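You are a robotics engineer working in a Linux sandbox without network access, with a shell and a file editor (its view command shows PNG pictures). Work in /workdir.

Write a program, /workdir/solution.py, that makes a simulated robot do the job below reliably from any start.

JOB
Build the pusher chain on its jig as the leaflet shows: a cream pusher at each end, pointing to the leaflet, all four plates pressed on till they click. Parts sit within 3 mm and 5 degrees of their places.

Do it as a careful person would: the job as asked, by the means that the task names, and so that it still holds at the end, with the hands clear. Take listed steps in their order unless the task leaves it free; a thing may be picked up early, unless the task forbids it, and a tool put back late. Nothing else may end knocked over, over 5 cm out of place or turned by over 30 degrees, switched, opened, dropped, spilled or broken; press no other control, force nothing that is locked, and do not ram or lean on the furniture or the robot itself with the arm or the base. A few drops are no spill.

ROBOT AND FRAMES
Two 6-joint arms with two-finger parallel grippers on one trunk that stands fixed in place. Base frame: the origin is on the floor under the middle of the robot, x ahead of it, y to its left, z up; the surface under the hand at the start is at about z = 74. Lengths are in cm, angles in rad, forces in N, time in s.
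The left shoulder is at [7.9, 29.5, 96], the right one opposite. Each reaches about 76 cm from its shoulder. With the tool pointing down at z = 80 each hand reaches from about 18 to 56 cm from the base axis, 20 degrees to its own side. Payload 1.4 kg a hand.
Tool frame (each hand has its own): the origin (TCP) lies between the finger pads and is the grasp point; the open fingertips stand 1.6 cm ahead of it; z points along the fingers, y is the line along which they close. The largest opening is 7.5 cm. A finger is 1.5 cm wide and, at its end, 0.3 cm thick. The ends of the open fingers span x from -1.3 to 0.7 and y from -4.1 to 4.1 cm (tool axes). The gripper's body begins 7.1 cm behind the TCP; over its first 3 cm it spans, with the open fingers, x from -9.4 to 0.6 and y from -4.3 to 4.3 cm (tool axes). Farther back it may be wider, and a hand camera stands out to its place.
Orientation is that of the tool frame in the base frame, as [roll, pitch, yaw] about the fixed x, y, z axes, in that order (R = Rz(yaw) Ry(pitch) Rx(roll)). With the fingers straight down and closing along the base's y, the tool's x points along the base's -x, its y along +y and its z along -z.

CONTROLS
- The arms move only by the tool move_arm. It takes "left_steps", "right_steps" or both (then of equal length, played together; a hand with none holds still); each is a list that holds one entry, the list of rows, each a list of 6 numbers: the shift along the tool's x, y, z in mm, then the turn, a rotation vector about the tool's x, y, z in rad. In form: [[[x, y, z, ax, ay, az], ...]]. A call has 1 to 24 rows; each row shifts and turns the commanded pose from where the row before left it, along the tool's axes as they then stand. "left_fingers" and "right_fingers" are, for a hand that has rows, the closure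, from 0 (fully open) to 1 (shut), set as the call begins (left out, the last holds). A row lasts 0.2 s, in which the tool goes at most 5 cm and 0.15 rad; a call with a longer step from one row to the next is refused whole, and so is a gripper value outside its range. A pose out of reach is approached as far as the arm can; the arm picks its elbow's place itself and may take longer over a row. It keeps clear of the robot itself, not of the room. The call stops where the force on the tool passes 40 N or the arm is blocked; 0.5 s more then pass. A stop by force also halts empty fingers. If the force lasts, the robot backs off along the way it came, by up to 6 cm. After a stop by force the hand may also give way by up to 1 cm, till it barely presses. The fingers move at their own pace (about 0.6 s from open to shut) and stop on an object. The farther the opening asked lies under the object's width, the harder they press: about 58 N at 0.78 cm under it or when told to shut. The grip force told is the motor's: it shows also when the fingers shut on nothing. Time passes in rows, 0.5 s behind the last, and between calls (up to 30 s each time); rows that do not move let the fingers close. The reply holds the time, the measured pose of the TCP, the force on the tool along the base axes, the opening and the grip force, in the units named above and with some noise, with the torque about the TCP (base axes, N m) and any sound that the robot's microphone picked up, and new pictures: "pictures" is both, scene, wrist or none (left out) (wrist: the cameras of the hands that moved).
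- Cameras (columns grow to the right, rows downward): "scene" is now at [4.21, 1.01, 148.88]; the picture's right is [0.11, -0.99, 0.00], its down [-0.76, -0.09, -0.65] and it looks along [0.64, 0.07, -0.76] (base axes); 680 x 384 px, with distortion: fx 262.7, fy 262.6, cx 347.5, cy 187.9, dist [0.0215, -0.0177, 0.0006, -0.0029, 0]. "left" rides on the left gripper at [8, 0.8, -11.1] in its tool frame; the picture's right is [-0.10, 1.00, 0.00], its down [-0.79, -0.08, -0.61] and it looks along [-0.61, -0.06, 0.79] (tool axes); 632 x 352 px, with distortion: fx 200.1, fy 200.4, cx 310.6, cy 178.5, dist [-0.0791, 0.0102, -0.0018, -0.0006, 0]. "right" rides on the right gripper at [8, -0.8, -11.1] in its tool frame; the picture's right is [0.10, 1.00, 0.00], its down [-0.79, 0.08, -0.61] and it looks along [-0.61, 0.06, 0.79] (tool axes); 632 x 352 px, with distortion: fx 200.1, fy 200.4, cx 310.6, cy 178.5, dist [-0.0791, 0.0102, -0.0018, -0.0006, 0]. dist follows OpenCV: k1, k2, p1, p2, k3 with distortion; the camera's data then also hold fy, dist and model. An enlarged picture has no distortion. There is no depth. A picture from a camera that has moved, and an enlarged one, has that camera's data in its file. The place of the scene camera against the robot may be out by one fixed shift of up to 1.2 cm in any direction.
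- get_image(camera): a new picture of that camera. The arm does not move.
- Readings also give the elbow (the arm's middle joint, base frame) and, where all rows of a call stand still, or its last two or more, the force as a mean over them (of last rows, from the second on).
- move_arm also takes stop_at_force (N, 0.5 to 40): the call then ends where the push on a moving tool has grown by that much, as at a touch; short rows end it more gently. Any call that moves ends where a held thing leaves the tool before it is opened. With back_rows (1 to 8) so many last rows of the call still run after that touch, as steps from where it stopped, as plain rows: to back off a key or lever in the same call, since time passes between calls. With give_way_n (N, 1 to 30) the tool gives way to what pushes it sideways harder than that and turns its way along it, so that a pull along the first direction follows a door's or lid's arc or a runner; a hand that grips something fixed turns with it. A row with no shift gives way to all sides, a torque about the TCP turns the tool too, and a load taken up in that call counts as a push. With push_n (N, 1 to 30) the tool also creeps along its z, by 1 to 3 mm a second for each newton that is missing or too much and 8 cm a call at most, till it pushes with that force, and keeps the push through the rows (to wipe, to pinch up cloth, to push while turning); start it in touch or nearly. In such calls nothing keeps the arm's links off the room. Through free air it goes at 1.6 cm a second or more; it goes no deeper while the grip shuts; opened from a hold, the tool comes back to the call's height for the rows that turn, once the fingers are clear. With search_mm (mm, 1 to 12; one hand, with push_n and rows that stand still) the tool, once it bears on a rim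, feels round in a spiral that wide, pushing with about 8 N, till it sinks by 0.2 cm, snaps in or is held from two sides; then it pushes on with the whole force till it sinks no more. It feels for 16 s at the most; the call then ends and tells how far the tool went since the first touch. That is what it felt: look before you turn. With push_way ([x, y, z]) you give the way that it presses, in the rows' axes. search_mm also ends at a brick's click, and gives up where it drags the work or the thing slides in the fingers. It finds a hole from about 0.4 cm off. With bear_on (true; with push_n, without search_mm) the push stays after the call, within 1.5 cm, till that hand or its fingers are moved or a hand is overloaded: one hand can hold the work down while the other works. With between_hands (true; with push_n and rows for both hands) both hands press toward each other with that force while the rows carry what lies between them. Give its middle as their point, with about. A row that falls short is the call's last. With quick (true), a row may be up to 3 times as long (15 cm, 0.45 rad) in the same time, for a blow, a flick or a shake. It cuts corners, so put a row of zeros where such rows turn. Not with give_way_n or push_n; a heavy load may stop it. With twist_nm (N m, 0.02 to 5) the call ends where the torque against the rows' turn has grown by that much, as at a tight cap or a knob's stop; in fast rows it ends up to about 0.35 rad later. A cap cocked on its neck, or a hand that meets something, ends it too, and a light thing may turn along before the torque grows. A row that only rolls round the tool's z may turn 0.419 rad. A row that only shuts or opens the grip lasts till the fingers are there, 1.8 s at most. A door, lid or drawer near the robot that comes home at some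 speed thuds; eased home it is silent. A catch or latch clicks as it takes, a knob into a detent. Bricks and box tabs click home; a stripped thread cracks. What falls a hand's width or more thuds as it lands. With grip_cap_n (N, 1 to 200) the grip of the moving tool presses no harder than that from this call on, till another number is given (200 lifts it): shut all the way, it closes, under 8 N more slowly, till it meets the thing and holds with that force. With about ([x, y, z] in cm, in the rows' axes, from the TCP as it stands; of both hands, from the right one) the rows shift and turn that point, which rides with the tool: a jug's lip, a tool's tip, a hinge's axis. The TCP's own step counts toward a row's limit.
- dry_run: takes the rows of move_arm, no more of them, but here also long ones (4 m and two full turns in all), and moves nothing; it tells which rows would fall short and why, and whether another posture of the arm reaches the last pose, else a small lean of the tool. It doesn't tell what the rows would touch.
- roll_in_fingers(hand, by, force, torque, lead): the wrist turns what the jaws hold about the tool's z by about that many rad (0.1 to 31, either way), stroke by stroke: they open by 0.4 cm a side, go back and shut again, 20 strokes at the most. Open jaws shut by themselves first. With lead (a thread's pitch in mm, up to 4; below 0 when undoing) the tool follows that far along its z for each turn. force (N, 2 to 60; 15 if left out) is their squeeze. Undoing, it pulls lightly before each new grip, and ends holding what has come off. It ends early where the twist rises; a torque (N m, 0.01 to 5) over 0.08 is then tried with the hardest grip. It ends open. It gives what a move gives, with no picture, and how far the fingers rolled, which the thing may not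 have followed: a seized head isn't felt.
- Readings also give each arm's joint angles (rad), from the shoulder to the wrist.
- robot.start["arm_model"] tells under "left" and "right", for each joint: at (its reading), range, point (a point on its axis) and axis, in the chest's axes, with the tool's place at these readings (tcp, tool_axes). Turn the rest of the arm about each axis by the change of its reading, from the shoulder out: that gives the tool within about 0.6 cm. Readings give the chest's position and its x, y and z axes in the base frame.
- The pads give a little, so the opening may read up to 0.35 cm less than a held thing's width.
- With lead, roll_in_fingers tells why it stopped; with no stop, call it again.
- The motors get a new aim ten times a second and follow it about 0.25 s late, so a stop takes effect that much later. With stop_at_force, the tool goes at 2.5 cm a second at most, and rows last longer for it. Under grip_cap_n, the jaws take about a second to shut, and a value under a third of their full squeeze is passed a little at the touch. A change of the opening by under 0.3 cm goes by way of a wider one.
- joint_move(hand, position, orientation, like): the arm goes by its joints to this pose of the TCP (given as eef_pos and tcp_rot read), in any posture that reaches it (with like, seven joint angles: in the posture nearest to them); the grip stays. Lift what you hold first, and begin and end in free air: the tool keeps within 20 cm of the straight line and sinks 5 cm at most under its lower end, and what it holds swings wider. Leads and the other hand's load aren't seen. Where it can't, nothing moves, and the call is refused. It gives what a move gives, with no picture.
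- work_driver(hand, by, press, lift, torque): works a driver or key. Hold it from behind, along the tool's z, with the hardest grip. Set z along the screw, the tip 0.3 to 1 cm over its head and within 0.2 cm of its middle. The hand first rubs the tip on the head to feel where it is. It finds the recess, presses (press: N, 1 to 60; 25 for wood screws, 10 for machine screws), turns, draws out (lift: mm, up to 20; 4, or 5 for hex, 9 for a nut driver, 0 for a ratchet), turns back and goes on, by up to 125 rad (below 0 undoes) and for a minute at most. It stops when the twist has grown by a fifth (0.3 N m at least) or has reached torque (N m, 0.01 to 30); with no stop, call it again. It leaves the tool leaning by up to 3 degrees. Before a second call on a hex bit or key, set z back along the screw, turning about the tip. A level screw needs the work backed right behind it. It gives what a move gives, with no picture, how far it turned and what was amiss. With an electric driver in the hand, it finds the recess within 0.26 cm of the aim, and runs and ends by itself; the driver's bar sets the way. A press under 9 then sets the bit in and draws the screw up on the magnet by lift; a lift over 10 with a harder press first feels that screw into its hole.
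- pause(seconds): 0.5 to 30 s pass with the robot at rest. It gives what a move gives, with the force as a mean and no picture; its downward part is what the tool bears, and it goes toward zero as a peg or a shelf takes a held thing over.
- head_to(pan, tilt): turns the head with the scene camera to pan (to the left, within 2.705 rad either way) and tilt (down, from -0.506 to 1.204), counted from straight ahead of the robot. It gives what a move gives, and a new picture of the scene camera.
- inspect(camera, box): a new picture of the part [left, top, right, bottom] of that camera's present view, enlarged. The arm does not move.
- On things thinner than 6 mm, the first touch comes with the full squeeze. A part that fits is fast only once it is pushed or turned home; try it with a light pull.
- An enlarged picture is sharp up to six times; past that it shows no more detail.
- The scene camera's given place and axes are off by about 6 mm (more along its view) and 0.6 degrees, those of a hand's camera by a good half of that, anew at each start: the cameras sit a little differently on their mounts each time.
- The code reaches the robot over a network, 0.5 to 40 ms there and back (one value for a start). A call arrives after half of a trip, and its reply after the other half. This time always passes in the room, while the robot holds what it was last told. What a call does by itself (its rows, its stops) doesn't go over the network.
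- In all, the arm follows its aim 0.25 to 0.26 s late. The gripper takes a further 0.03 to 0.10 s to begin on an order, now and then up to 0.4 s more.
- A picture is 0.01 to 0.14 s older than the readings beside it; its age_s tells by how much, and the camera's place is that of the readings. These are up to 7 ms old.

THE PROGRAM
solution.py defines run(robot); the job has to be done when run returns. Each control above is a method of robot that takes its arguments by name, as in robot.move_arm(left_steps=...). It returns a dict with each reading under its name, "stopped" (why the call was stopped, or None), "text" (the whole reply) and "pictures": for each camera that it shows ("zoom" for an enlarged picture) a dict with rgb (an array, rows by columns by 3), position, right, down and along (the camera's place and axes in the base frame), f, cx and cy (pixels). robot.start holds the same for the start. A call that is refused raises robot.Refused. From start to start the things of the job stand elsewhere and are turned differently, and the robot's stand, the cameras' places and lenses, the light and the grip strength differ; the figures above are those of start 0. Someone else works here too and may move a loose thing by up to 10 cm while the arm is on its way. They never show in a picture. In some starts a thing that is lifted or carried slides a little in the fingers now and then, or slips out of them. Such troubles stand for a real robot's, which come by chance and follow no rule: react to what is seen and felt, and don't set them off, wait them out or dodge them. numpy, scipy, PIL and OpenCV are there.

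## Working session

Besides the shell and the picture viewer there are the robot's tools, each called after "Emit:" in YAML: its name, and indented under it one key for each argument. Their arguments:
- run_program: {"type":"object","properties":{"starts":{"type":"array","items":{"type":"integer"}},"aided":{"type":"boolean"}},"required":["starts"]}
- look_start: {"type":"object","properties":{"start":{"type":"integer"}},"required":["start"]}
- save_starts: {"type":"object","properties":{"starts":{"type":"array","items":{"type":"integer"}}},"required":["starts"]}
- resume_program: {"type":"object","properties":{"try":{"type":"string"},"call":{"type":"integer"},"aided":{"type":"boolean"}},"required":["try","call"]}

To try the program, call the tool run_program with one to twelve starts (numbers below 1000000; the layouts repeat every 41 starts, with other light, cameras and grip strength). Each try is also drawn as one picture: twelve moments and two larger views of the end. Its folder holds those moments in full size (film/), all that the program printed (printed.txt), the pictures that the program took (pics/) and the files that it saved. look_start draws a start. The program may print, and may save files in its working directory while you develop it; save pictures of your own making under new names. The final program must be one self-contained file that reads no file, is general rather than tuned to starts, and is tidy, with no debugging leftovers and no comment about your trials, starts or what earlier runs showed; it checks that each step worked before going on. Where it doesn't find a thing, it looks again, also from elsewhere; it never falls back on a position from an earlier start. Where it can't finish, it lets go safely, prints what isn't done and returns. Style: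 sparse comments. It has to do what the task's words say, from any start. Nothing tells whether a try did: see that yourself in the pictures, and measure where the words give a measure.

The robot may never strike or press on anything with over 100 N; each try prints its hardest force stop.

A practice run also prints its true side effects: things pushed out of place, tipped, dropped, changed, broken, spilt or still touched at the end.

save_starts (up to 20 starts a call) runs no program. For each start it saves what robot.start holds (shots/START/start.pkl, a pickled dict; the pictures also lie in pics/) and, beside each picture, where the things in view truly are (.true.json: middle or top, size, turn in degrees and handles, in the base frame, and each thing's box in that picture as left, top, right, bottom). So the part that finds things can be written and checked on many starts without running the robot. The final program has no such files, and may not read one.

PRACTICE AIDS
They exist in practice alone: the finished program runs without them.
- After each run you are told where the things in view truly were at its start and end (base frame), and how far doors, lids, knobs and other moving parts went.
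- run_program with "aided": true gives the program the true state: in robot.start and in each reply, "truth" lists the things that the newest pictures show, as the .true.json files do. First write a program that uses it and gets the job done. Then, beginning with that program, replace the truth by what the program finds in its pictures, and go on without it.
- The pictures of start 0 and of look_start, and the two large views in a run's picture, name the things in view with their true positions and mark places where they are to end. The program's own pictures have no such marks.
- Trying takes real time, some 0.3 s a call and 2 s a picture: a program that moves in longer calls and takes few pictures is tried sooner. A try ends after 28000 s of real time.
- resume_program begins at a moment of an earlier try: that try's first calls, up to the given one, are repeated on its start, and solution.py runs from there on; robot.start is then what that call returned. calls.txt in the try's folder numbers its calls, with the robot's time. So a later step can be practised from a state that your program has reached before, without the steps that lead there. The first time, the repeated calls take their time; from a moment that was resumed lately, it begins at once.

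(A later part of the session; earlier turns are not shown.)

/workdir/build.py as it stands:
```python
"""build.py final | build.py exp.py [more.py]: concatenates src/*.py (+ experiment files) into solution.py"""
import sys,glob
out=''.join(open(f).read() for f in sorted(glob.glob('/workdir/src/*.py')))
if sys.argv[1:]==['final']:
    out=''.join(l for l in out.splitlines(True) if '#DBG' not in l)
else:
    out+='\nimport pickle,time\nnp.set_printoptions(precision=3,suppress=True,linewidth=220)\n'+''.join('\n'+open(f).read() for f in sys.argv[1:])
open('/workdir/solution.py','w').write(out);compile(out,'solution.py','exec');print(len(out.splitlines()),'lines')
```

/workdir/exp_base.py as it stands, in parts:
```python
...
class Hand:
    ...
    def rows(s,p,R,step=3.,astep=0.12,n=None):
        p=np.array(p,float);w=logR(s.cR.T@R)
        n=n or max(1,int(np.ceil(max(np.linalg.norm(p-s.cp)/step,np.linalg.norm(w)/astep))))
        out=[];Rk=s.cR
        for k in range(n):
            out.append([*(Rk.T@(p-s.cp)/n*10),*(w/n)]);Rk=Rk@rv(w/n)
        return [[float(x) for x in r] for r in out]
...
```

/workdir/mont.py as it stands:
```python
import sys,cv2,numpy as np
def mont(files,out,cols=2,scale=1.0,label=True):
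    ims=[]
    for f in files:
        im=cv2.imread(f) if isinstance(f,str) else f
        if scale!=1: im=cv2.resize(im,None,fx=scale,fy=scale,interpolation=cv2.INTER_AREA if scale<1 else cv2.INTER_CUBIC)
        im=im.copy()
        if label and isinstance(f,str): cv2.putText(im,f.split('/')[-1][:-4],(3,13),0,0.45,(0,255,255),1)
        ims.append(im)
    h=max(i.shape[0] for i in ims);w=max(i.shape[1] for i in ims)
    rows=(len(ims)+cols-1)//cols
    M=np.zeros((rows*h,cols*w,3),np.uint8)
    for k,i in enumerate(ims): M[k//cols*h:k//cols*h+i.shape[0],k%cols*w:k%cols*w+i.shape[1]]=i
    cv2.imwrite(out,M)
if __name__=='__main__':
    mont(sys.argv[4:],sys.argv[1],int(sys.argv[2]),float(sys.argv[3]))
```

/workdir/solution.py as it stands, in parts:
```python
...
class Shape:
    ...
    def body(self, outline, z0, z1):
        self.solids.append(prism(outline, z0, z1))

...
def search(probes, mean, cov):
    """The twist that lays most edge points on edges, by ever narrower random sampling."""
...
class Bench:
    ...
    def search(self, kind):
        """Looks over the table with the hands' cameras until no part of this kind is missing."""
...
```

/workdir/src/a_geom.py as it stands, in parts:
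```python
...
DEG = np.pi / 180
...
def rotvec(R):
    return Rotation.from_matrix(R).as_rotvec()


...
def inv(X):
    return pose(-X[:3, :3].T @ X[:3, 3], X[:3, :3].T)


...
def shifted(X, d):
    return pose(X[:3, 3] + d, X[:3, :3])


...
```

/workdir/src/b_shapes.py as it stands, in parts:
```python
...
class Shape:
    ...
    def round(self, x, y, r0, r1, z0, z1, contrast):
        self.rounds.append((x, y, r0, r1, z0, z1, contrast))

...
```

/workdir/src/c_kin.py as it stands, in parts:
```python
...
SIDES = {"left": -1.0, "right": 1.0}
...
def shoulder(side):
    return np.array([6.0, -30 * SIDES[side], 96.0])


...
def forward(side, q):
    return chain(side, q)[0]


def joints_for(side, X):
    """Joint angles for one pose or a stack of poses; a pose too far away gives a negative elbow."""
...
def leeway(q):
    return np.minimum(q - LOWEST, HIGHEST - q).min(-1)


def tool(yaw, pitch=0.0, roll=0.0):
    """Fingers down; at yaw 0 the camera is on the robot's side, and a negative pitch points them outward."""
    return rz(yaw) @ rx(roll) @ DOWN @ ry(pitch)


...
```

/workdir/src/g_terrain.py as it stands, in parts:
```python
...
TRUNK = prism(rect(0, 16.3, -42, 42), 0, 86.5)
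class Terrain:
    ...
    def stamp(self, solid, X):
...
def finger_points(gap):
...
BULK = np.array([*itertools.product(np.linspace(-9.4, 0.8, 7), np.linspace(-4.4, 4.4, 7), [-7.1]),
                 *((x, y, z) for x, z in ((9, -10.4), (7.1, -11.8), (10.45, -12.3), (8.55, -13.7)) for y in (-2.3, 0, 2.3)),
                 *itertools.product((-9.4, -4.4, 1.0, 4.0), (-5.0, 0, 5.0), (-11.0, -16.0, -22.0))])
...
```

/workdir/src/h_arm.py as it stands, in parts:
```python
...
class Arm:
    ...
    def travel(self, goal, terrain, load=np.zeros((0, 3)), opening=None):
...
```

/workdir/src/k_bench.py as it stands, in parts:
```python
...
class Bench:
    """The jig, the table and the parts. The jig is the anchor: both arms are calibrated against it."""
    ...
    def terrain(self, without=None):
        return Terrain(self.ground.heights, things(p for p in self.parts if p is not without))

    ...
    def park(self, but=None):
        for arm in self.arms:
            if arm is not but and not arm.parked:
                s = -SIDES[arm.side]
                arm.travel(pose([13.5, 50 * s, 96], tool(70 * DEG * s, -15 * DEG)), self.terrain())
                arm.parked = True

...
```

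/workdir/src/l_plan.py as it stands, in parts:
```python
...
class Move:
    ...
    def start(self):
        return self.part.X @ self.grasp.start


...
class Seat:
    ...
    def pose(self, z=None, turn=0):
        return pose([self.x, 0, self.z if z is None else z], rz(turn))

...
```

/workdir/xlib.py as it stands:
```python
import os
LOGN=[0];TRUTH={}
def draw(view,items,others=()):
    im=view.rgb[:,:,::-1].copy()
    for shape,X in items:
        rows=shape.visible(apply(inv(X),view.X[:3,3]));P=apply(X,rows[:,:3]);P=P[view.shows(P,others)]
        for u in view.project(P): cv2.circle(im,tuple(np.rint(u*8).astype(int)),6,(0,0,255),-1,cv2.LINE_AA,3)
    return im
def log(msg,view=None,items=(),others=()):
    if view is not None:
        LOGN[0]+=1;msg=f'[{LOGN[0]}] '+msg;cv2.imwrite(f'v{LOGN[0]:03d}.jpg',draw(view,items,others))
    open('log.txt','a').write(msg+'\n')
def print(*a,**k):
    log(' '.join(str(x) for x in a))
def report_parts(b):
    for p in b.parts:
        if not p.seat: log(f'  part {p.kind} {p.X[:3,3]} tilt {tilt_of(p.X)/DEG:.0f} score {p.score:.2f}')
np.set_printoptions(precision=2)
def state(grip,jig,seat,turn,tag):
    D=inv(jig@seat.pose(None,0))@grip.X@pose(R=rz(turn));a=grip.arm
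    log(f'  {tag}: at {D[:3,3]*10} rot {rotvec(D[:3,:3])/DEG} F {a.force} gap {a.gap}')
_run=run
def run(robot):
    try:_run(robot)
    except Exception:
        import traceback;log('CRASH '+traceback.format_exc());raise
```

```bash
cd /workdir; cat > e10.py <<'EOF'
def bodymap(b,arm,n):
    s=-SIDES[arm.side];rng=np.random.default_rng(int(abs(b.robot.start['left_eef_pos'][0])*1000)+n);out=[]
    b.park(but=arm);arm.travel(pose([36,24*s,90],tool(0)),b.terrain())
    while len(out)<n:
        X=pose([34,s*rng.uniform(-10,55),rng.choice([rng.uniform(75,83),rng.uniform(75,92)])],tool(rng.uniform(-150,150)*DEG,rng.uniform(-45,30)*DEG,rng.uniform(-1,1)**3*35*DEG))
        qs=[joints_for(arm.side,shifted(X,(-d,0,0))) for d in np.arange(18)*1.1]
        ok=np.cumprod(leeway(np.array(qs))>0.03).sum()
        if ok<8:continue
        qs=np.r_[np.linspace(arm.aim,qs[0],7)[:-1],qs[:ok]];rows=[]
        for u,v in zip(qs,qs[1:]):
            D=inv(forward(arm.side,u))@forward(arm.side,v);rows.append([float(x) for x in np.r_[D[:3,3]*10,rotvec(D[:3,:3])]])
        try:r=b.robot.dry_run(**{arm.side+'_steps':[rows]});out.append((arm.side,qs,r['text']))
        except b.robot.Refused as e:print(e)
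    return out
def run(robot):
    b=Bench(robot);b.ground.stamp(TRUNK,np.eye(4))
    pickle.dump(bodymap(b,b.arms[0],200)+bodymap(b,b.arms[1],100),open('body.pkl','wb'))
EOF
python build.py xlib.py e10.py
```

```text
1939 lines
```

Emit:
run_program:
  starts: [0,1,2,3,4,5]
  aided: true

```text
start 0: the program ran to its end; ended at 24 s after 306 calls; force stops 0; side effects: none; picture: runs/020_start0/film.png
truly, at the start (base frame, cm): pin link middle [31.7, 25.1, 75.4], turned 135.0 degrees; inner link middle [47.7, -40.1, 74.9], turned 69.0 degrees; pin link middle [46.0, 16.8, 75.4], turned 84.0 degrees; inner link middle [44.2, -21.2, 74.9], turned -47.0 degrees; pin link middle [38.1, 37.5, 75.4], turned -14.0 degrees; inner link middle [54.1, -23.8, 74.9], turned 153.0 degrees; pin link middle [62.4, 34.4, 75.4], turned -69.0 degrees; inner link middle [32.9, -39.9, 74.9], turned -83.0 degrees; pusher plate middle [39.3, 4.0, 76.3], turned -90.0 degrees; plain plate middle [32.1, 6.8, 74.2], turned 69.0 degrees; plain plate middle [45.8, -10.8, 75.1], turned 177.0 degrees; pusher plate middle [37.5, -8.5, 76.2], turned 21.0 degrees
truly, at the end (base frame, cm): pin link middle [31.7, 25.1, 75.4], turned 135.0 degrees; inner link middle [47.7, -40.1, 74.9], turned 69.0 degrees; pin link middle [46.0, 16.8, 75.4], turned 84.0 degrees; inner link middle [44.2, -21.2, 74.9], turned -47.0 degrees; pin link middle [38.1, 37.5, 75.4], turned -14.0 degrees; inner link middle [54.1, -23.8, 74.9], turned 153.0 degrees; pin link middle [62.4, 34.4, 75.4], turned -69.0 degrees; inner link middle [32.9, -39.9, 74.9], turned -83.0 degrees; pusher plate middle [39.3, 4.0, 76.3], turned -90.0 degrees; plain plate middle [32.1, 6.8, 74.2],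 turned 69.0 degrees; plain plate middle [45.8, -10.8, 75.1], turned 177.0 degrees; pusher plate middle [37.5, -8.5, 76.2], turned 21.0 degrees; leaflet middle [76.9, -6.8, 87.3], turned -97.0 degrees

start 1: the program ran to its end; ended at 27 s after 307 calls; force stops 0; side effects: none; picture: runs/020_start1/film.png
truly, at the start (base frame, cm): pin link middle [30.5, 27.5, 75.4], turned -104.0 degrees; inner link middle [51.0, -34.7, 74.9], turned -44.0 degrees; pin link middle [55.3, 29.2, 75.4], turned 170.0 degrees; inner link middle [45.4, -25.3, 74.9], turned 156.0 degrees; pin link middle [34.3, 43.2, 75.4], turned 80.0 degrees; inner link middle [47.7, -19.2, 74.9], turned 28.0 degrees; pin link middle [46.4, 43.0, 75.4], turned 45.0 degrees; inner link middle [39.1, -13.6, 74.9], turned -66.0 degrees; pusher plate middle [31.5, 8.9, 75.3], turned 91.0 degrees; plain plate middle [29.4, 14.2, 75.3], turned 178.0 degrees; plain plate middle [31.1, -18.1, 74.2], turned 75.0 degrees; pusher plate middle [33.6, 0.2, 76.1], turned 18.0 degrees
truly, at the end (base frame, cm): pin link middle [30.5, 27.5, 75.4], turned -104.0 degrees; inner link middle [51.0, -34.7, 74.9], turned -44.0 degrees; pin link middle [55.3, 29.2, 75.4], turned 170.0 degrees; inner link middle [45.4, -25.3, 74.9], turned 156.0 degrees; pin link middle [34.3, 43.2, 75.4], turned 80.0 degrees; inner link middle [47.7, -19.2, 74.9], turned 28.0 degrees; pin link middle [46.4, 43.0, 75.4], turned 45.0 degrees; inner link middle [39.1, -13.6, 74.9], turned -66.0 degrees; pusher plate middle [31.5, 8.9, 75.3], turned 91.0 degrees; plain plate middle [29.4, 14.2, 75.3], turned 178.0 degrees; plain plate middle [31.1, -18.1, 74.2], turned 75.0 degrees; pusher plate middle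 [33.6, 0.2, 76.1], turned 18.0 degrees

start 2: the program ran to its end; ended at 24 s after 306 calls; force stops 0; side effects: none; picture: runs/020_start2/film.png
truly, at the start (base frame, cm): pin link middle [35.6, 33.9, 75.4], turned -106.0 degrees; inner link middle [52.1, -34.2, 74.9], turned 73.0 degrees; pin link middle [54.9, 35.8, 75.4], turned 143.0 degrees; inner link middle [41.1, -23.9, 74.9], turned -124.0 degrees; pin link middle [65.7, 11.1, 75.4], turned 177.0 degrees; inner link middle [41.3, -35.4, 74.9], turned -178.0 degrees; pin link middle [42.4, 47.5, 75.4], turned 48.0 degrees; inner link middle [52.5, -18.2, 74.9], turned 1.0 degrees; pusher plate middle [30.7, 5.8, 74.8], turned 33.0 degrees; plain plate middle [39.4, 22.3, 74.2], turned 0.0 degrees; plain plate middle [52.7, -4.8, 75.6], turned 37.0 degrees; pusher plate middle [35.8, -4.8, 76.3], turned -32.0 degrees
truly, at the end (base frame, cm): pin link middle [35.6, 33.9, 75.4], turned -106.0 degrees; inner link middle [52.1, -34.2, 74.9], turned 73.0 degrees; pin link middle [54.9, 35.8, 75.4], turned 143.0 degrees; inner link middle [41.1, -23.9, 74.9], turned -124.0 degrees; pin link middle [65.7, 11.1, 75.4], turned 177.0 degrees; inner link middle [41.3, -35.4, 74.9], turned -178.0 degrees; pin link middle [42.4, 47.5, 75.4], turned 48.0 degrees; inner link middle [52.5, -18.2, 74.9], turned 1.0 degrees; pusher plate middle [30.7, 5.8, 74.8], turned 33.0 degrees; plain plate middle [39.4, 22.3, 74.2], turned 0.0 degrees; plain plate middle [52.7, -4.8, 75.6], turned 37.0 degrees; pusher plate middle [35.8, -4.8, 76.3], turned -32.0 degrees

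start 3: the program ran to its end; ended at 30 s after 306 calls; force stops 0; side effects: none; picture: runs/020_start3/film.png
truly, at the start (base frame, cm): pin link middle [62.9, 25.6, 75.4], turned 148.0 degrees; inner link middle [45.6, -19.0, 74.9], turned -165.0 degrees; pin link middle [48.4, 21.2, 75.4], turned -86.0 degrees; inner link middle [55.5, -31.5, 74.9], turned 179.0 degrees; pin link middle [41.0, 25.6, 75.4], turned 74.0 degrees; inner link middle [44.7, -32.6, 74.9], turned 131.0 degrees; pin link middle [33.3, 40.5, 75.4], turned -9.0 degrees; inner link middle [38.4, -33.9, 74.9], turned -108.0 degrees; pusher plate middle [41.3, 8.1, 75.5], turned -72.0 degrees; plain plate middle [31.7, 18.7, 74.2], turned -73.0 degrees; plain plate middle [51.9, -10.0, 75.6], turned 85.0 degrees; pusher plate middle [39.5, -7.3, 75.8], turned -91.0 degrees
truly, at the end (base frame, cm): pin link middle [62.9, 25.6, 75.4], turned 148.0 degrees; inner link middle [45.6, -19.0, 74.9], turned -165.0 degrees; pin link middle [48.4, 21.2, 75.4], turned -86.0 degrees; inner link middle [55.5, -31.5, 74.9], turned 179.0 degrees; pin link middle [41.0, 25.6, 75.4], turned 74.0 degrees; inner link middle [44.7, -32.6, 74.9], turned 131.0 degrees; pin link middle [33.3, 40.5, 75.4], turned -9.0 degrees; inner link middle [38.4, -33.9, 74.9], turned -108.0 degrees; pusher plate middle [41.3, 8.1, 75.5], turned -72.0 degrees; plain plate middle [31.7, 18.7, 74.2], turned -73.0 degrees; plain plate middle [51.9, -10.0, 75.6], turned 85.0 degrees; pusher plate middle [39.5, -7.3, 75.8], turned -91.0 degrees

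start 4: the program ran to its end; ended at 37 s after 307 calls; force stops 0; side effects: none; picture: runs/020_start4/film.png
truly, at the start (base frame, cm): pin link middle [48.3, 23.0, 75.4], turned -57.0 degrees; inner link middle [42.8, -29.4, 74.9], turned 149.0 degrees; pin link middle [27.7, 30.2, 75.4], turned -40.0 degrees; inner link middle [26.2, -14.0, 74.9], turned 5.0 degrees; pin link middle [41.0, 29.6, 75.4], turned -179.0 degrees; inner link middle [46.8, -44.2, 74.9], turned -147.0 degrees; pin link middle [36.0, 14.3, 75.4], turned -146.0 degrees; inner link middle [49.6, -35.6, 74.9], turned 81.0 degrees; pusher plate middle [34.9, -0.5, 75.6], turned -166.0 degrees; plain plate middle [25.3, 12.2, 74.2], turned -99.0 degrees; plain plate middle [34.4, -17.0, 75.3], turned 141.0 degrees; pusher plate middle [27.5, -12.5, 76.1], turned -172.0 degrees
truly, at the end (base frame, cm): pin link middle [48.3, 23.0, 75.4], turned -57.0 degrees; inner link middle [42.8, -29.4, 74.9], turned 149.0 degrees; pin link middle [27.7, 30.2, 75.4], turned -40.0 degrees; inner link middle [26.2, -14.0, 74.9], turned 5.0 degrees; pin link middle [41.0, 29.6, 75.4], turned -179.0 degrees; inner link middle [46.8, -44.2, 74.9], turned -147.0 degrees; pin link middle [36.0, 14.3, 75.4], turned -146.0 degrees; inner link middle [49.6, -35.6, 74.9], turned 81.0 degrees; pusher plate middle [34.9, -0.5, 75.6], turned -166.0 degrees; plain plate middle [25.3, 12.2, 74.2], turned -99.0 degrees; plain plate middle [34.4, -17.0, 75.3], turned 141.0 degrees; pusher plate middle [27.5, -12.5, 76.1], turned -172.0 degrees; leaflet middle [73.8, -14.2, 87.3], turned -100.0 degrees

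start 5: the program ran to its end; ended at 34 s after 306 calls; force stops 0; side effects: none; picture: runs/020_start5/film.png
truly, at the start (base frame, cm): pin link middle [26.2, 23.9, 75.4], turned 94.0 degrees; inner link middle [34.7, -34.4, 74.9], turned -43.0 degrees; pin link middle [22.1, 21.2, 75.4], turned -87.0 degrees; inner link middle [31.7, -18.7, 74.9], turned 12.0 degrees; pin link middle [32.8, 41.1, 75.4], turned -84.0 degrees; inner link middle [23.9, -39.1, 74.9], turned 108.0 degrees; pin link middle [38.1, 48.8, 75.4], turned 166.0 degrees; inner link middle [29.0, -26.3, 74.9], turned 49.0 degrees; pusher plate middle [42.5, 5.6, 76.1], turned -71.0 degrees; plain plate middle [43.9, 18.6, 75.6], turned -138.0 degrees; plain plate middle [44.3, -10.3, 75.6], turned 98.0 degrees; pusher plate middle [32.2, -2.2, 75.3], turned -75.0 degrees
truly, at the end (base frame, cm): pin link middle [26.2, 23.9, 75.4], turned 94.0 degrees; inner link middle [34.7, -34.4, 74.9], turned -43.0 degrees; pin link middle [22.1, 21.2, 75.4], turned -87.0 degrees; inner link middle [31.7, -18.7, 74.9], turned 12.0 degrees; pin link middle [32.8, 41.1, 75.4], turned -84.0 degrees; inner link middle [23.9, -39.1, 74.9], turned 108.0 degrees; pin link middle [38.1, 48.8, 75.4], turned 166.0 degrees; inner link middle [29.0, -26.3, 74.9], turned 49.0 degrees; pusher plate middle [42.5, 5.6, 76.1], turned -71.0 degrees; plain plate middle [43.9, 18.6, 75.6], turned -138.0 degrees; plain plate middle [44.3, -10.3, 75.6], turned 98.0 degrees; pusher plate middle [32.2, -2.2, 75.3], turned -75.0 degrees
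```

```bash
cd /workdir; python build.py final; cat > /tmp/bm.py <<'EOF'
exec(open('/workdir/dev.py').read())
import re,builtins
print=builtins.print
rows=[];free=[]
n=0
for f in sorted(glob.glob('/workdir/runs/020*/body.pkl')):
    for side,qs,t in pickle.load(open(f,'rb')):
        m=re.search(r"row (\d+)[^(]*\(row (\d+): ([^;]*); short by ([\d.]+) cm",t)
        if not m:
            if 'every row' not in t: print(t[:200])
            free+= [(side,q) for q in qs[6:]];continue
        if n<5: print(t[:400]);n+=1
        k=int(m.group(2))
        free+= [(side,q) for q in qs[6:k]]
        if k>6: rows.append((side,qs[k-1],qs[k],m.group(3),float(m.group(4))))
import collections
print(len(rows),len(free),collections.Counter(r[3] for r in rows))
pickle.dump((rows,free),open('/tmp/bm.pkl','wb'))
EOF
python /tmp/bm.py
```

```text
1867 lines
left hand would fall short: row 20, 21, 22, 23 (row 20: the arm would meet the robot's body; short by 1.3 cm and 0.0 rad; no clear posture reaches the last pose from here)
left hand would fall short: row 21, 22, 23 (row 21: the arm would meet the robot's body; short by 1.1 cm and 0.0 rad; no clear posture reaches the last pose from here)
left hand would fall short: row 14 (row 14: the arm would meet the robot's body; short by 0.6 cm and 0.0 rad; no clear posture reaches the last pose from here; it does with the tool turned by [-0.122, 0.157, -0.175] rad about the base axes)
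left hand would fall short: row 13, 14, 15, 16, 17, 18, 19, 20, 21, 22, 23 (row 13: the arm would meet the robot's body; short by 0.9 cm and 0.0 rad; no clear posture reaches the last pose from here)
left hand would fall short: row 12, 13, 14, 15, 16, 17, 18, 19, 20, 21, 22, 23 (row 12: the arm would meet the robot's body; short by 0.9 cm and 0.0 rad; no clear posture reaches the last pose from here)
1502 21901 Counter({"the arm would meet the robot's body": 1502})
```

```bash
cd /workdir; cat > /tmp/bm2.py <<'EOF'
exec(open('/workdir/dev.py').read())
import builtins;print=builtins.print
from scipy.optimize import least_squares
rows,free=pickle.load(open('/tmp/bm.pkl','rb'))
B=np.array([shifted(forward(s,q1),(min(sh,1.1),0,0)) for s,q0,q1,_,sh in rows]);side=np.array([r[0] for r in rows])
S=np.array([shoulder(s) for s in side])
def boxgap(P,a,b,c):
    d=np.stack([P[...,0]-a,np.abs(P[...,1])-b,P[...,2]-c],-1);return np.linalg.norm(d.clip(0),axis=-1)+d.max(-1).clip(max=0)
def W(B,pts):return pts@B[:,:3,:3].swapaxes(1,2)+B[:,None,:3,3]
pts=np.r_[BULK,finger_points(7.5)[::7]]
P=W(B,pts);g=boxgap(P,16.3,42,86.5);gm=g.min(1);which=pts[g.argmin(1)]
col=np.linalg.norm(P[...,:2]-S[:,None,:2],axis=-1).min(1)
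print('gap percentiles',np.percentile(gm,[1,10,25,50,75,90,99]).round(1))
sel=col>10
print(sel.sum(),np.percentile(gm[sel],[1,10,25,50,75,90,99,100]).round(1))
d=-B[:,0,:3]
az=np.degrees(np.arctan2(d[:,1],d[:,0]))
for a in range(-180,180,20):
    m=sel&(az>=a)&(az<a+20)
    if m.any():print(a,m.sum(),np.percentile(gm[m],[0,10,50,90,100]).round(1), np.median(which[m],0).round(1))
i=np.argsort(-gm*sel)[:25]
for k in i:print(side[k],B[k,:3,3].round(1),'dir',d[k].round(2),'gap',gm[k].round(1),which[k].round(1),'col',col[k].round(1),'q',rows[k][2].round(2))
EOF
python /tmp/bm2.py
```

```text
gap percentiles [-1.9 -0.8 -0.3  0.   0.3  0.8  3.9]
1081 [-1.9 -0.7 -0.3  0.   0.3  0.5  1.9  2.5]
-160 26 [-1.  -0.6 -0.   0.5  1.9] [-9.4 -6.2 -5.2]
-140 61 [-1.7 -0.4  0.1  0.7  1.5] [-9.4 -5.5 -5.2]
-120 69 [-2.1 -0.2  0.2  0.8  2. ] [-9.4 -5.5 -5.2]
-100 80 [-1.6 -0.1  0.2  0.5  1.1] [ 0.7 -6.1 -5. ]
-80 88 [-2.7 -0.7  0.1  0.5  1.9] [ 0.7 -5.  -5. ]
-60 76 [-2.  -1.3 -0.1  0.7  2.5] [ 0.7 -5.  -5. ]
-40 80 [-1.4 -1.  -0.2  0.3  2.2] [ 0.7 -3.8 -5. ]
-20 89 [-2.1 -1.  -0.1  0.3  2.5] [ 0.7 -3.8 -4.8]
0 88 [-1.9 -0.9 -0.1  0.2  1.4] [ 0.7  3.8 -5.1]
20 77 [-1.4 -1.  -0.   0.4  2.1] [ 0.7  3.8 -5.2]
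40 84 [-2.1 -0.9 -0.1  0.4  1.9] [ 0.7  3.8 -5.2]
60 82 [-2.4 -0.7  0.1  0.4  1.1] [ 0.7  5.5 -5.2]
80 73 [-1.  -0.2  0.1  0.6  1.2] [ 0.7  6.2 -5.2]
100 50 [-0.4 -0.2  0.1  1.2  2.2] [-9.4  6.5 -6.2]
120 46 [-2.9 -0.4 -0.   1.5  2.5] [-9.4  6.  -6.2]
140 12 [-1.6 -1.  -0.1  1.   1.5] [-9.4  5.  -6.2]
left [17.5 51.7 80.9] dir [ 0.84 -0.04 -0.55] gap 2.5 [  1.  -5. -11.] col 10.7 q [-1.28 -0.18  2.85  0.    1.11 -1.31]
left [24.7 46.3 77.7] dir [-0.52  0.85  0.1 ] gap 2.5 [-6.   4.4 -7.1] col 12.6 q [-0.42  0.14  2.77 -0.01  2.28  1.65]
left [18.5 51.4 79.9] dir [ 0.71 -0.7  -0.  ] gap 2.5 [-5.4 -5.5 -3.5] col 15.2 q [-0.77  0.06  2.67  0.23  1.76 -1.56]
left [16.9 50.6 80.3] dir [ 0.73 -0.57  0.37] gap 2.2 [-4.1 -5.2 -2.9] col 17.0 q [-0.61  0.34  2.43  0.54  2.02 -1.18]
left [27.  37.7 81.4] dir [-0.39  0.87 -0.3 ] gap 2.2 [-9.4  6.5 -6.2] col 15.4 q [-0.91  0.23  2.53  0.5   1.09  1.13]
left [23.  46.1 76.5] dir [-0.7   0.7  -0.14] gap 2.2 [ 0.7  6.2 -5.2] col 16.9 q [-1.08  0.28  2.56  0.28  1.43  1.28]
right [ 18.1 -49.7  75.3] dir [ 0.75  0.56 -0.34] gap 2.1 [-5.   5.3 -3.2] col 17.3 q [-1.16  0.33  2.5   0.4   1.16 -1.78]
left [21.9 46.8 76.7] dir [-0.75  0.66 -0.  ] gap 2.0 [ 0.7  6.2 -5.2] col 17.0 q [-1.04  0.25  2.53  0.36  1.57  1.38]
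left [22.7 48.8 82.3] dir [ 0.67 -0.69 -0.28] gap 2.0 [ 0.7 -6.1 -5. ] col 10.9 q [-0.59 -0.2   2.83  0.06  1.71 -1.48]
right [ 23.7 -46.3  78.9] dir [-0.44 -0.9  -0.04] gap 2.0 [ 0.7 -6.1 -5. ] col 12.4 q [-0.67 -0.05  2.8   0.01  1.95  1.27]
left [24.7 42.2 79.7] dir [-0.49  0.84 -0.24] gap 1.9 [-3.6  5.2 -2.9] col 16.2 q [-1.07  0.38  2.39  0.6   1.17  1.03]
left [20.3 51.3 75.6] dir [ 0.41 -0.91 -0.07] gap 1.9 [-9.4 -6.2 -5.2] col 15.4 q [-0.85  0.26  2.61  0.18  1.56 -1.99]
right [ 15.8 -52.6  76.3] dir [0.55 0.76 0.35] gap 1.9 [-9.4  6.5 -6.2] col 16.0 q [-0.76  0.45  2.44  0.42  1.92 -1.65]
right [ 22.3 -46.4  82.1] dir [-0.77 -0.63 -0.11] gap 1.9 [-0.8 -5.2 -2.9] col 12.9 q [-0.97 -0.16  2.68  0.37  1.6   1.47]
right [ 17.1 -49.8  75.9] dir [ 0.76  0.61 -0.23] gap 1.9 [-5.   5.3 -3.2] col 17.1 q [-1.15  0.35  2.42  0.55  1.24 -1.82]
left [16.1 51.7 78.1] dir [ 0.69 -0.65  0.32] gap 1.8 [-5.4 -5.5 -3.5] col 17.4 q [-0.69  0.35  2.52  0.35  1.99 -1.38]
left [20.4 49.  75.1] dir [-0.45  0.88  0.18] gap 1.7 [ 0.7  6.2 -5.2] col 16.8 q [-0.85  0.27  2.6   0.13  1.94  1.19]
left [24.  42.3 76.9] dir [-0.42  0.88  0.23] gap 1.7 [-5.   5.3 -3.2] col 15.5 q [-0.42  0.19  2.6   0.39  2.08  1.65]
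left [23.8 44.5 80.6] dir [-0.75  0.67 -0.01] gap 1.6 [-3.6  5.2 -2.9] col 17.0 q [-0.91  0.08  2.51  0.55  1.56  1.5 ]
right [ 18.6 -49.5  79.1] dir [ 0.65  0.72 -0.24] gap 1.6 [-5.   5.3 -3.2] col 16.2 q [-1.11  0.18  2.44  0.64  1.24 -1.93]
left [19.  49.2 75. ] dir [ 0.63 -0.68  0.37] gap 1.6 [ 0.7 -6.1 -5. ] col 17.0 q [-0.48  0.58  2.43  0.34  2.04 -1.19]
right [ 23.5 -41.2  79. ] dir [-0.25 -0.97  0.05] gap 1.6 [-4.1 -5.2 -2.9] col 14.3 q [-0.57  0.01  2.65  0.37  1.83  1.25]
left [25.8 46.7 81. ] dir [-0.77  0.5  -0.39] gap 1.5 [ -4.4   5.  -11. ] col 11.2 q [-1.01 -0.08  2.85 -0.09  1.38  1.54]
right [ 25.2 -41.4  82.5] dir [-0.56 -0.8  -0.22] gap 1.5 [-5.4 -5.5 -3.5] col 16.6 q [-1.06  0.31  2.35  0.77  1.16  1.12]
right [ 25.1 -39.6  75. ] dir [-0.39 -0.9  -0.19] gap 1.4 [-5.4 -5.5 -3.5] col 15.3 q [-0.97  0.53  2.46  0.37  1.2   1.01]
```

```bash
cd /workdir; grep -n -B14 -A32 'STOP' runs/019_start27/log.txt | grep -v servo | cut -c1-200
```

```text
64-shut gap 1.29 for 1.2 touches False miss [-0.46  0.35 -0.75 -0.01  0.14  0.1 ] F [-2.2  -1.25  0.26]
65-[3] in hand 0.65 share 0.53 gap 1.29 d [-1.13  0.14 -1.03  0.31 -0.24 -0.12]
67-[4] in hand 0.60 share 0.51 gap 1.29 d [ 0.07 -0.15 -0.21 -0.42 -0.06 -0.25]
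69-[5] locate plain plate [0.99] ends 0.98 face 1.00 share 1.00 tilt 6.9 z 75.46 d [-0.51 -0.88  1.05  1.13 -1.6   1.36]
70-== plain plate [ 42.25 -21.77] right w1.8/1.8 pitch 7 to [ 30.59 -15.55  74.56] cost 2.1
73-[6] locate plain plate [0.97] ends 0.96 face 1.00 share 1.00 tilt 6.9 z 75.40 d [-0.03 -0.01 -0.59  0.01 -0.05  0.1 ]
76-shut gap 1.63 for 1.8 touches False miss [ 1.7  -0.37  0.38 -0.18  0.03 -0.17] F [-1.34 -0.56  2.83]
77-[7] in hand 0.81 share 0.56 gap 1.63 d [-0.26  0.48 -0.27  1.9   0.47 -1.41]
78:STOP stopped in row 8 (right hand): the held thing left the tool; the commanded pose is now the measured one [ 0.41  0.54  1.92  0.69  1.46 -1.02] []
79-Setback: the right arm fell short: stopped in row 8 (right hand): the held thing left the tool; the commanded pose is now the measured one
80-   pusher plate [0.95 0.91] next 0.46
81-   inner link [0.83 0.83 0.8  0.77] next 0.16
82-   pin link [0.81 0.79 0.73 0.73] next 0.34
83-   plain plate [0.95 0.87] next 0.59
84-
85-  part pusher plate [ 34.08 -23.32  74.03] tilt 0 score 0.95
86-  part pusher plate [ 21.68 -11.98  74.36] tilt 11 score 0.91
87-  part inner link [ 40.23 -37.69  74.06] tilt 1 score 0.83
88-  part inner link [ 32.64 -29.23  74.05] tilt 2 score 0.83
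89-  part inner link [ 56.68 -42.28  74.03] tilt 3 score 0.80
90-  part inner link [ 36.27 -49.52  74.05] tilt 2 score 0.77
91-  part pin link [33.59 20.45 74.03] tilt 0 score 0.81
92-  part pin link [46.47 17.39 74.06] tilt 0 score 0.79
93-  part pin link [38.02 26.86 74.03] tilt 0 score 0.73
94-  part pin link [38.58 33.56 74.05] tilt 0 score 0.73
95-  part plain plate [ 43.22 -24.55  74.78] tilt 18 score 0.95
96-  part plain plate [35.92 10.5  74.44] tilt 22 score 0.87
97-[8] locate plain plate [0.97] ends 0.98 face 1.00 share 1.00 tilt 17.2 z 74.82 d [-0.37 -0.8   0.42 -0.75 -0.6  -0.54]
98-== plain plate [ 43.18 -24.63] right w1.8/1.8 pitch 17 to [ 43.96 -26.94  74.  ] cost 1.8
101-[9] locate plain plate [0.94] ends 0.96 face 1.00 share 1.00 tilt 17.2 z 74.73 d [-0.18  0.09 -0.9  -0.02  0.1   0.07]
104-shut gap 1.63 for 1.8 touches False miss [-0.74  0.08 -0.31  0.03 -0.25 -0.02] F [-1.87 -0.42  1.52]
105-[10] in hand 0.80 share 0.66 gap 1.63 d [-0.12 -0.03 -0.68 -0.3  -0.27 -0.27]
107-[11] in hand 0.90 share 0.66 gap 1.63 d [ 0.11 -0.03 -0.22 -0.15  0.22  0.  ]
109-[12] locate pin link [0.75] ends 0.67 face 0.88 share 1.00 tilt 0.1 z 73.86 d [-1.11  0.28 -1.74 -0.07 -0.09 -0.3 ]
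110-== pin link [33.48 20.47] left w4.38/4.38 pitch 0 to -10.8 cost 0.0
```

```bash
cd /workdir; for s in 21 22 25; do echo "== $s"; grep -n -B7 -A9 'NOT SEATED' runs/019_start$s/log.txt | grep -v servo | cut -c1-180; done
```

```text
== 21
110-[24] in hand 0.78 share 0.78 gap 4.22 d [-0.08  0.06  0.02  0.11  0.17  0.1 ]
111-[25] jig 0.72 n 366 d [ 0.34  0.14  0.25 -0.02  0.02 -0.04]
113-   trim 16 [ 0.19  0.02 -0.04]
114-  over: at [ 0.02 -0.2   6.77] rot [-0.14  0.33  0.05] F [ 3.1 -2.2 -0.4] gap 4.22
115-[26] jig 0.71 n 304 d [ 0.56 -0.34  0.26 -0.04  0.14  0.08]
116-[27] examine 0.86 [-0.02 -1.87  1.91] rot [-8.21 -0.23  0.39]
117:NOT SEATED
118-[28] locate pin link [0.84] ends 0.83 face 1.00 share 1.00 tilt 8.6 z 75.40 d [-0.31  0.72 -0.45  0.01  0.07 -0.04]
119-== pin link [48.1  3.2] left w4.38/4.38 pitch 6 to 3.6 cost 1.6
122-[29] locate pin link [0.83] ends 0.80 face 1.00 share 1.00 tilt 8.5 z 75.44 d [ 0.5  -0.21  0.41 -0.03 -0.07  0.  ]
125-shut gap 4.22 for 4.38 touches False miss [ 0.44 -0.65  1.63 -0.2   0.06  0.07] F [-0.34  0.53  0.67]
126-[30] in hand 0.71 share 0.83 gap 4.22 d [1.74 0.1  1.69 0.95 0.52 0.07]
== 22
191-[54] in hand 0.77 share 0.75 gap 4.22 d [-0.11  0.06  0.17  0.11  0.03  0.1 ]
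192-[55] jig 0.69 n 330 d [-0.92 -0.04 -0.62  0.01  0.13  0.05]
194-   trim 15 [ 0.19 -0.25  0.06]
195-  over: at [-0.25 -0.17  1.92] rot [-0.18 -0.12 -0.06] F [3.1 1.4 1.8] gap 4.22
196-[56] jig 0.67 n 254 d [ 0.62 -0.61  0.61 -0.08  0.09 -0.17]
197-[57] examine 0.84 [-0.18 -1.23  1.6 ] rot [-7.92 -0.05 -0.3 ]
198:NOT SEATED
199-[58] locate pin link [0.88] ends 0.85 face 1.00 share 1.00 tilt 8.5 z 75.41 d [ 0.69 -0.07  0.23 -0.06  0.02 -0.08]
200-== pin link [ 41.66 -19.26] right w4.38/4.38 pitch 7 to 10.8 cost 1.4
203-[59] locate pin link [0.85] ends 0.82 face 1.00 share 1.00 tilt 8.5 z 75.31 d [-0.55  0.34 -0.98  0.05  0.05  0.05]
206-shut gap 4.2 for 4.38 touches False miss [ 1.23  0.01 -0.94 -0.13  0.13  0.07] F [-1.69 -1.14  0.9 ]
207-[60] in hand 0.80 share 0.80 gap 4.2 d [ 0.24  0.1  -0.75 -0.03 -0.42  0.  ]
== 25
131-[34] in hand 0.67 share 0.45 gap 0.63 d [-0.03 -0.1  -0.02 -0.11  0.37  0.08]
132-[35] jig 0.65 n 251 d [-0.04 -0.21  1.05 -0.11  0.05 -0.03]
134-   trim 5 [-0.08  0.13 -0.09]
135-  over: at [0.13 0.08 4.26] rot [-0.22 -0.18  0.09] F [-2.9  1.8 -0.2] gap 0.63
136-[36] jig 0.66 n 204 d [ 0.16  0.35 -0.46 -0.08  0.   -0.05]
137-[37] examine 0.80 [ 0.79 -0.24  2.89] rot [ 0.22 -2.26 -0.55]
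138:NOT SEATED
139-[38] locate pin link [0.86] ends 0.84 face 1.00 share 1.00 tilt 2.4 z 75.39 d [-0.69 -0.66 -0.74  0.56 -0.29  0.18]
140-== pin link [47.27 -3.86] right w4.38/4.38 pitch 8 to 10.8 cost 1.9
143-[39] locate pin link [0.86] ends 0.83 face 1.00 share 1.00 tilt 2.5 z 75.43 d [ 0.57 -0.47  0.39 -0.06 -0.06 -0.01]
146-shut gap 4.21 for 4.38 touches False miss [ 0.9   0.03 -1.16  0.14  0.02  0.08] F [-2.2  -1.25  0.26]
147-[40] in hand 0.81 share 0.79 gap 4.21 d [ 1.09  0.2  -1.13  0.2   0.24  0.03]
```

```bash
cd /workdir; grep -n -A200 'pin link is not where' runs/019_start27/log.txt | grep -nE 'Setback|blocked|==|locate plain|part plain|shut|in hand|AGAIN' | tail -n 48 | cut -c1-190; grep -n -B4 'pin link is not where' runs/019_start27/log.txt | cut -c1-190
```

```text
1:151:Setback: one pin link is not where it was seen
15:165-  part plain plate [36.06 10.56 74.06] tilt 1 score 1.00
16:166-  part plain plate [ 44.13 -26.78  74.06] tilt 4 score 0.97
18:168-== pin link [46.02 24.38] left w4.38/4.38 pitch 15 to 3.6 cost 0.7
24:174-shut gap 4.22 for 4.38 touches False miss [ 1.51 -0.11  0.28 -0.13 -0.05  0.1 ] F [ 0.87  0.05 -0.24]
25:175-[34] in hand 0.78 share 0.80 gap 4.22 d [-0.08 -0.16 -0.49 -0.19 -0.19  0.1 ]
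27:177-[35] in hand 0.69 share 0.80 gap 4.22 d [ 0.1  -0.01 -0.18 -0.13  0.09 -0.17]
30:180-[37] in hand 0.77 share 0.80 gap 4.22 d [-0.14  0.01  0.16  0.15  0.13  0.09]
38:188-== pin link [38.56 33.5 ] left w4.38/4.38 pitch 0 to [30.6   6.66 74.56] cost 1.6
44:194-shut gap 4.22 for 4.38 touches False miss [ 1.75  0.68  0.82 -0.04 -0.3  -0.  ] F [ 0.35 -0.13 -0.17]
45:195-[43] in hand 0.80 share 0.78 gap 4.22 d [ 0.55 -0.13  2.09  0.01  0.1  -0.05]
47:197-[44] in hand 0.81 share 0.78 gap 4.22 d [-0.01  0.04 -0.02  0.08 -0.01  0.05]
50:200-[46] locate plain plate [0.99 0.91] ends 0.98 face 1.00 share 0.57 tilt 0.5 z 74.07 d [-0.63 -0.81  0.09  1.1   0.78  0.55]
51:201-== pin link [30.64  6.31] right w4.38/4.38 pitch 0 to 10.8 cost 0.0
57:207-shut gap 4.22 for 4.38 touches False miss [-0.34  0.69  0.37  0.13 -0.08  0.  ] F [ 0.09 -0.49  2.24]
58:208-[48] in hand 0.81 share 0.75 gap 4.22 d [-0.31  0.13  0.84  0.12  0.21 -0.05]
60:210-[49] in hand 0.79 share 0.75 gap 4.22 d [ 0.06 -0.06  0.04 -0.08 -0.16 -0.06]
63:213-[51] in hand 0.80 share 0.75 gap 4.22 d [-0.15  0.03  0.13  0.01  0.28 -0.01]
80:230-  part plain plate [35.92 10.5  74.44] tilt 22 score 0.87
81:231-  part plain plate [ 44.14 -26.78  74.2 ] tilt 5 score 0.81
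84:234-== inner link [ 32.62 -29.26] right w1.8/1.8 pitch 2 to 0.0 cost 0.0
90:240-shut gap 1.67 for 1.8 touches False miss [ 0.56 -0.56  0.76 -0.1  -0.17 -0.12] F [ 0.21 -0.09 -0.35]
91:241-[58] in hand 0.79 share 0.77 gap 1.67 d [ 1.09 -0.03  0.72 -1.78  0.22 -0.17]
93:243-[59] in hand 0.84 share 0.77 gap 1.67 d [ 0.07 -0.05 -0.1  -0.19  0.15  0.05]
96:246-[61] in hand 0.85 share 0.77 gap 1.67 d [-0.05 -0.    0.12 -0.14  0.   -0.04]
113:263-== inner link [ 40.12 -37.8 ] right w1.8/1.8 pitch 0 to 7.2 cost 0.0
119:269-shut gap 1.67 for 1.8 touches False miss [ 0.08  1.02  1.06  0.03 -0.1   0.14] F [-1.13  0.61 -0.04]
120:270-[67] in hand 0.83 share 0.68 gap 1.67 d [-1.56  0.1   1.19 -0.01  0.13 -0.48]
122:272-[68] in hand 0.82 share 0.68 gap 1.67 d [ 0.03  0.01 -0.08  0.37  0.14  0.25]
125:275-[70] in hand 0.83 share 0.68 gap 1.67 d [-0.02 -0.02  0.01 -0.36 -0.03 -0.06]
150:300-== inner link [ 36.18 -49.67] right w1.8/1.8 pitch 1 to 14.4 cost 0.0
156:306-shut gap 1.67 for 1.8 touches False miss [ 0.12 -0.53 -0.15 -0.32  0.09 -0.29] F [ 1.59 -1.84 -0.21]
157:307-[76] in hand 0.84 share 0.77 gap 1.67 d [ 1.12  0.03 -0.32 -0.6   0.39 -0.38]
159:309-[77] in hand 0.83 share 0.70 gap 1.67 d [0.03 0.05 0.07 0.46 0.12 0.18]
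162:312-[79] in hand 0.84 share 0.70 gap 1.67 d [ 0.04 -0.05 -0.11 -0.04  0.04  0.06]
181:331-== inner link [ 56.49 -42.55] right w1.8/1.8 pitch 15 to -7.200000000000001 cost 0.9
187:337-shut gap 1.67 for 1.8 touches False miss [ 0.5   0.06  0.55  0.07  0.26 -0.03] F [-3.02  0.44  0.62]
188:338-[85] in hand 0.78 share 0.73 gap 1.67 d [ 0.31  0.03  0.3  -0.17 -0.17 -0.08]
190:340-[86] in hand 0.78 share 0.73 gap 1.67 d [ 0.04 -0.04 -0.   -0.39  0.12  0.01]
193:343-[88] in hand 0.82 share 0.73 gap 1.67 d [ 0.02  0.01 -0.06  0.43  0.06 -0.09]
147-[28] jig 0.73 n 308 d [-0.25 -0.3  -0.03  0.02  0.08 -0.06]
148-[29] examine 0.84 [0.02 0.   0.86] rot [ 0.96 -0.2  -0.89]
149-[30] locate pin link [0.02] ends 0.04 face 0.93 share 1.00 tilt 0.5 z 74.02 d [-7.95 -0.05 -0.14 -0.07  0.65 -0.08]
150-[31] locate pin link [0.02] ends 0.04 face 0.95 share 1.00 tilt 0.8 z 74.07 d [-6.89  0.47  0.44  0.26 -0.43 -0.74]
151:Setback: one pin link is not where it was seen
```

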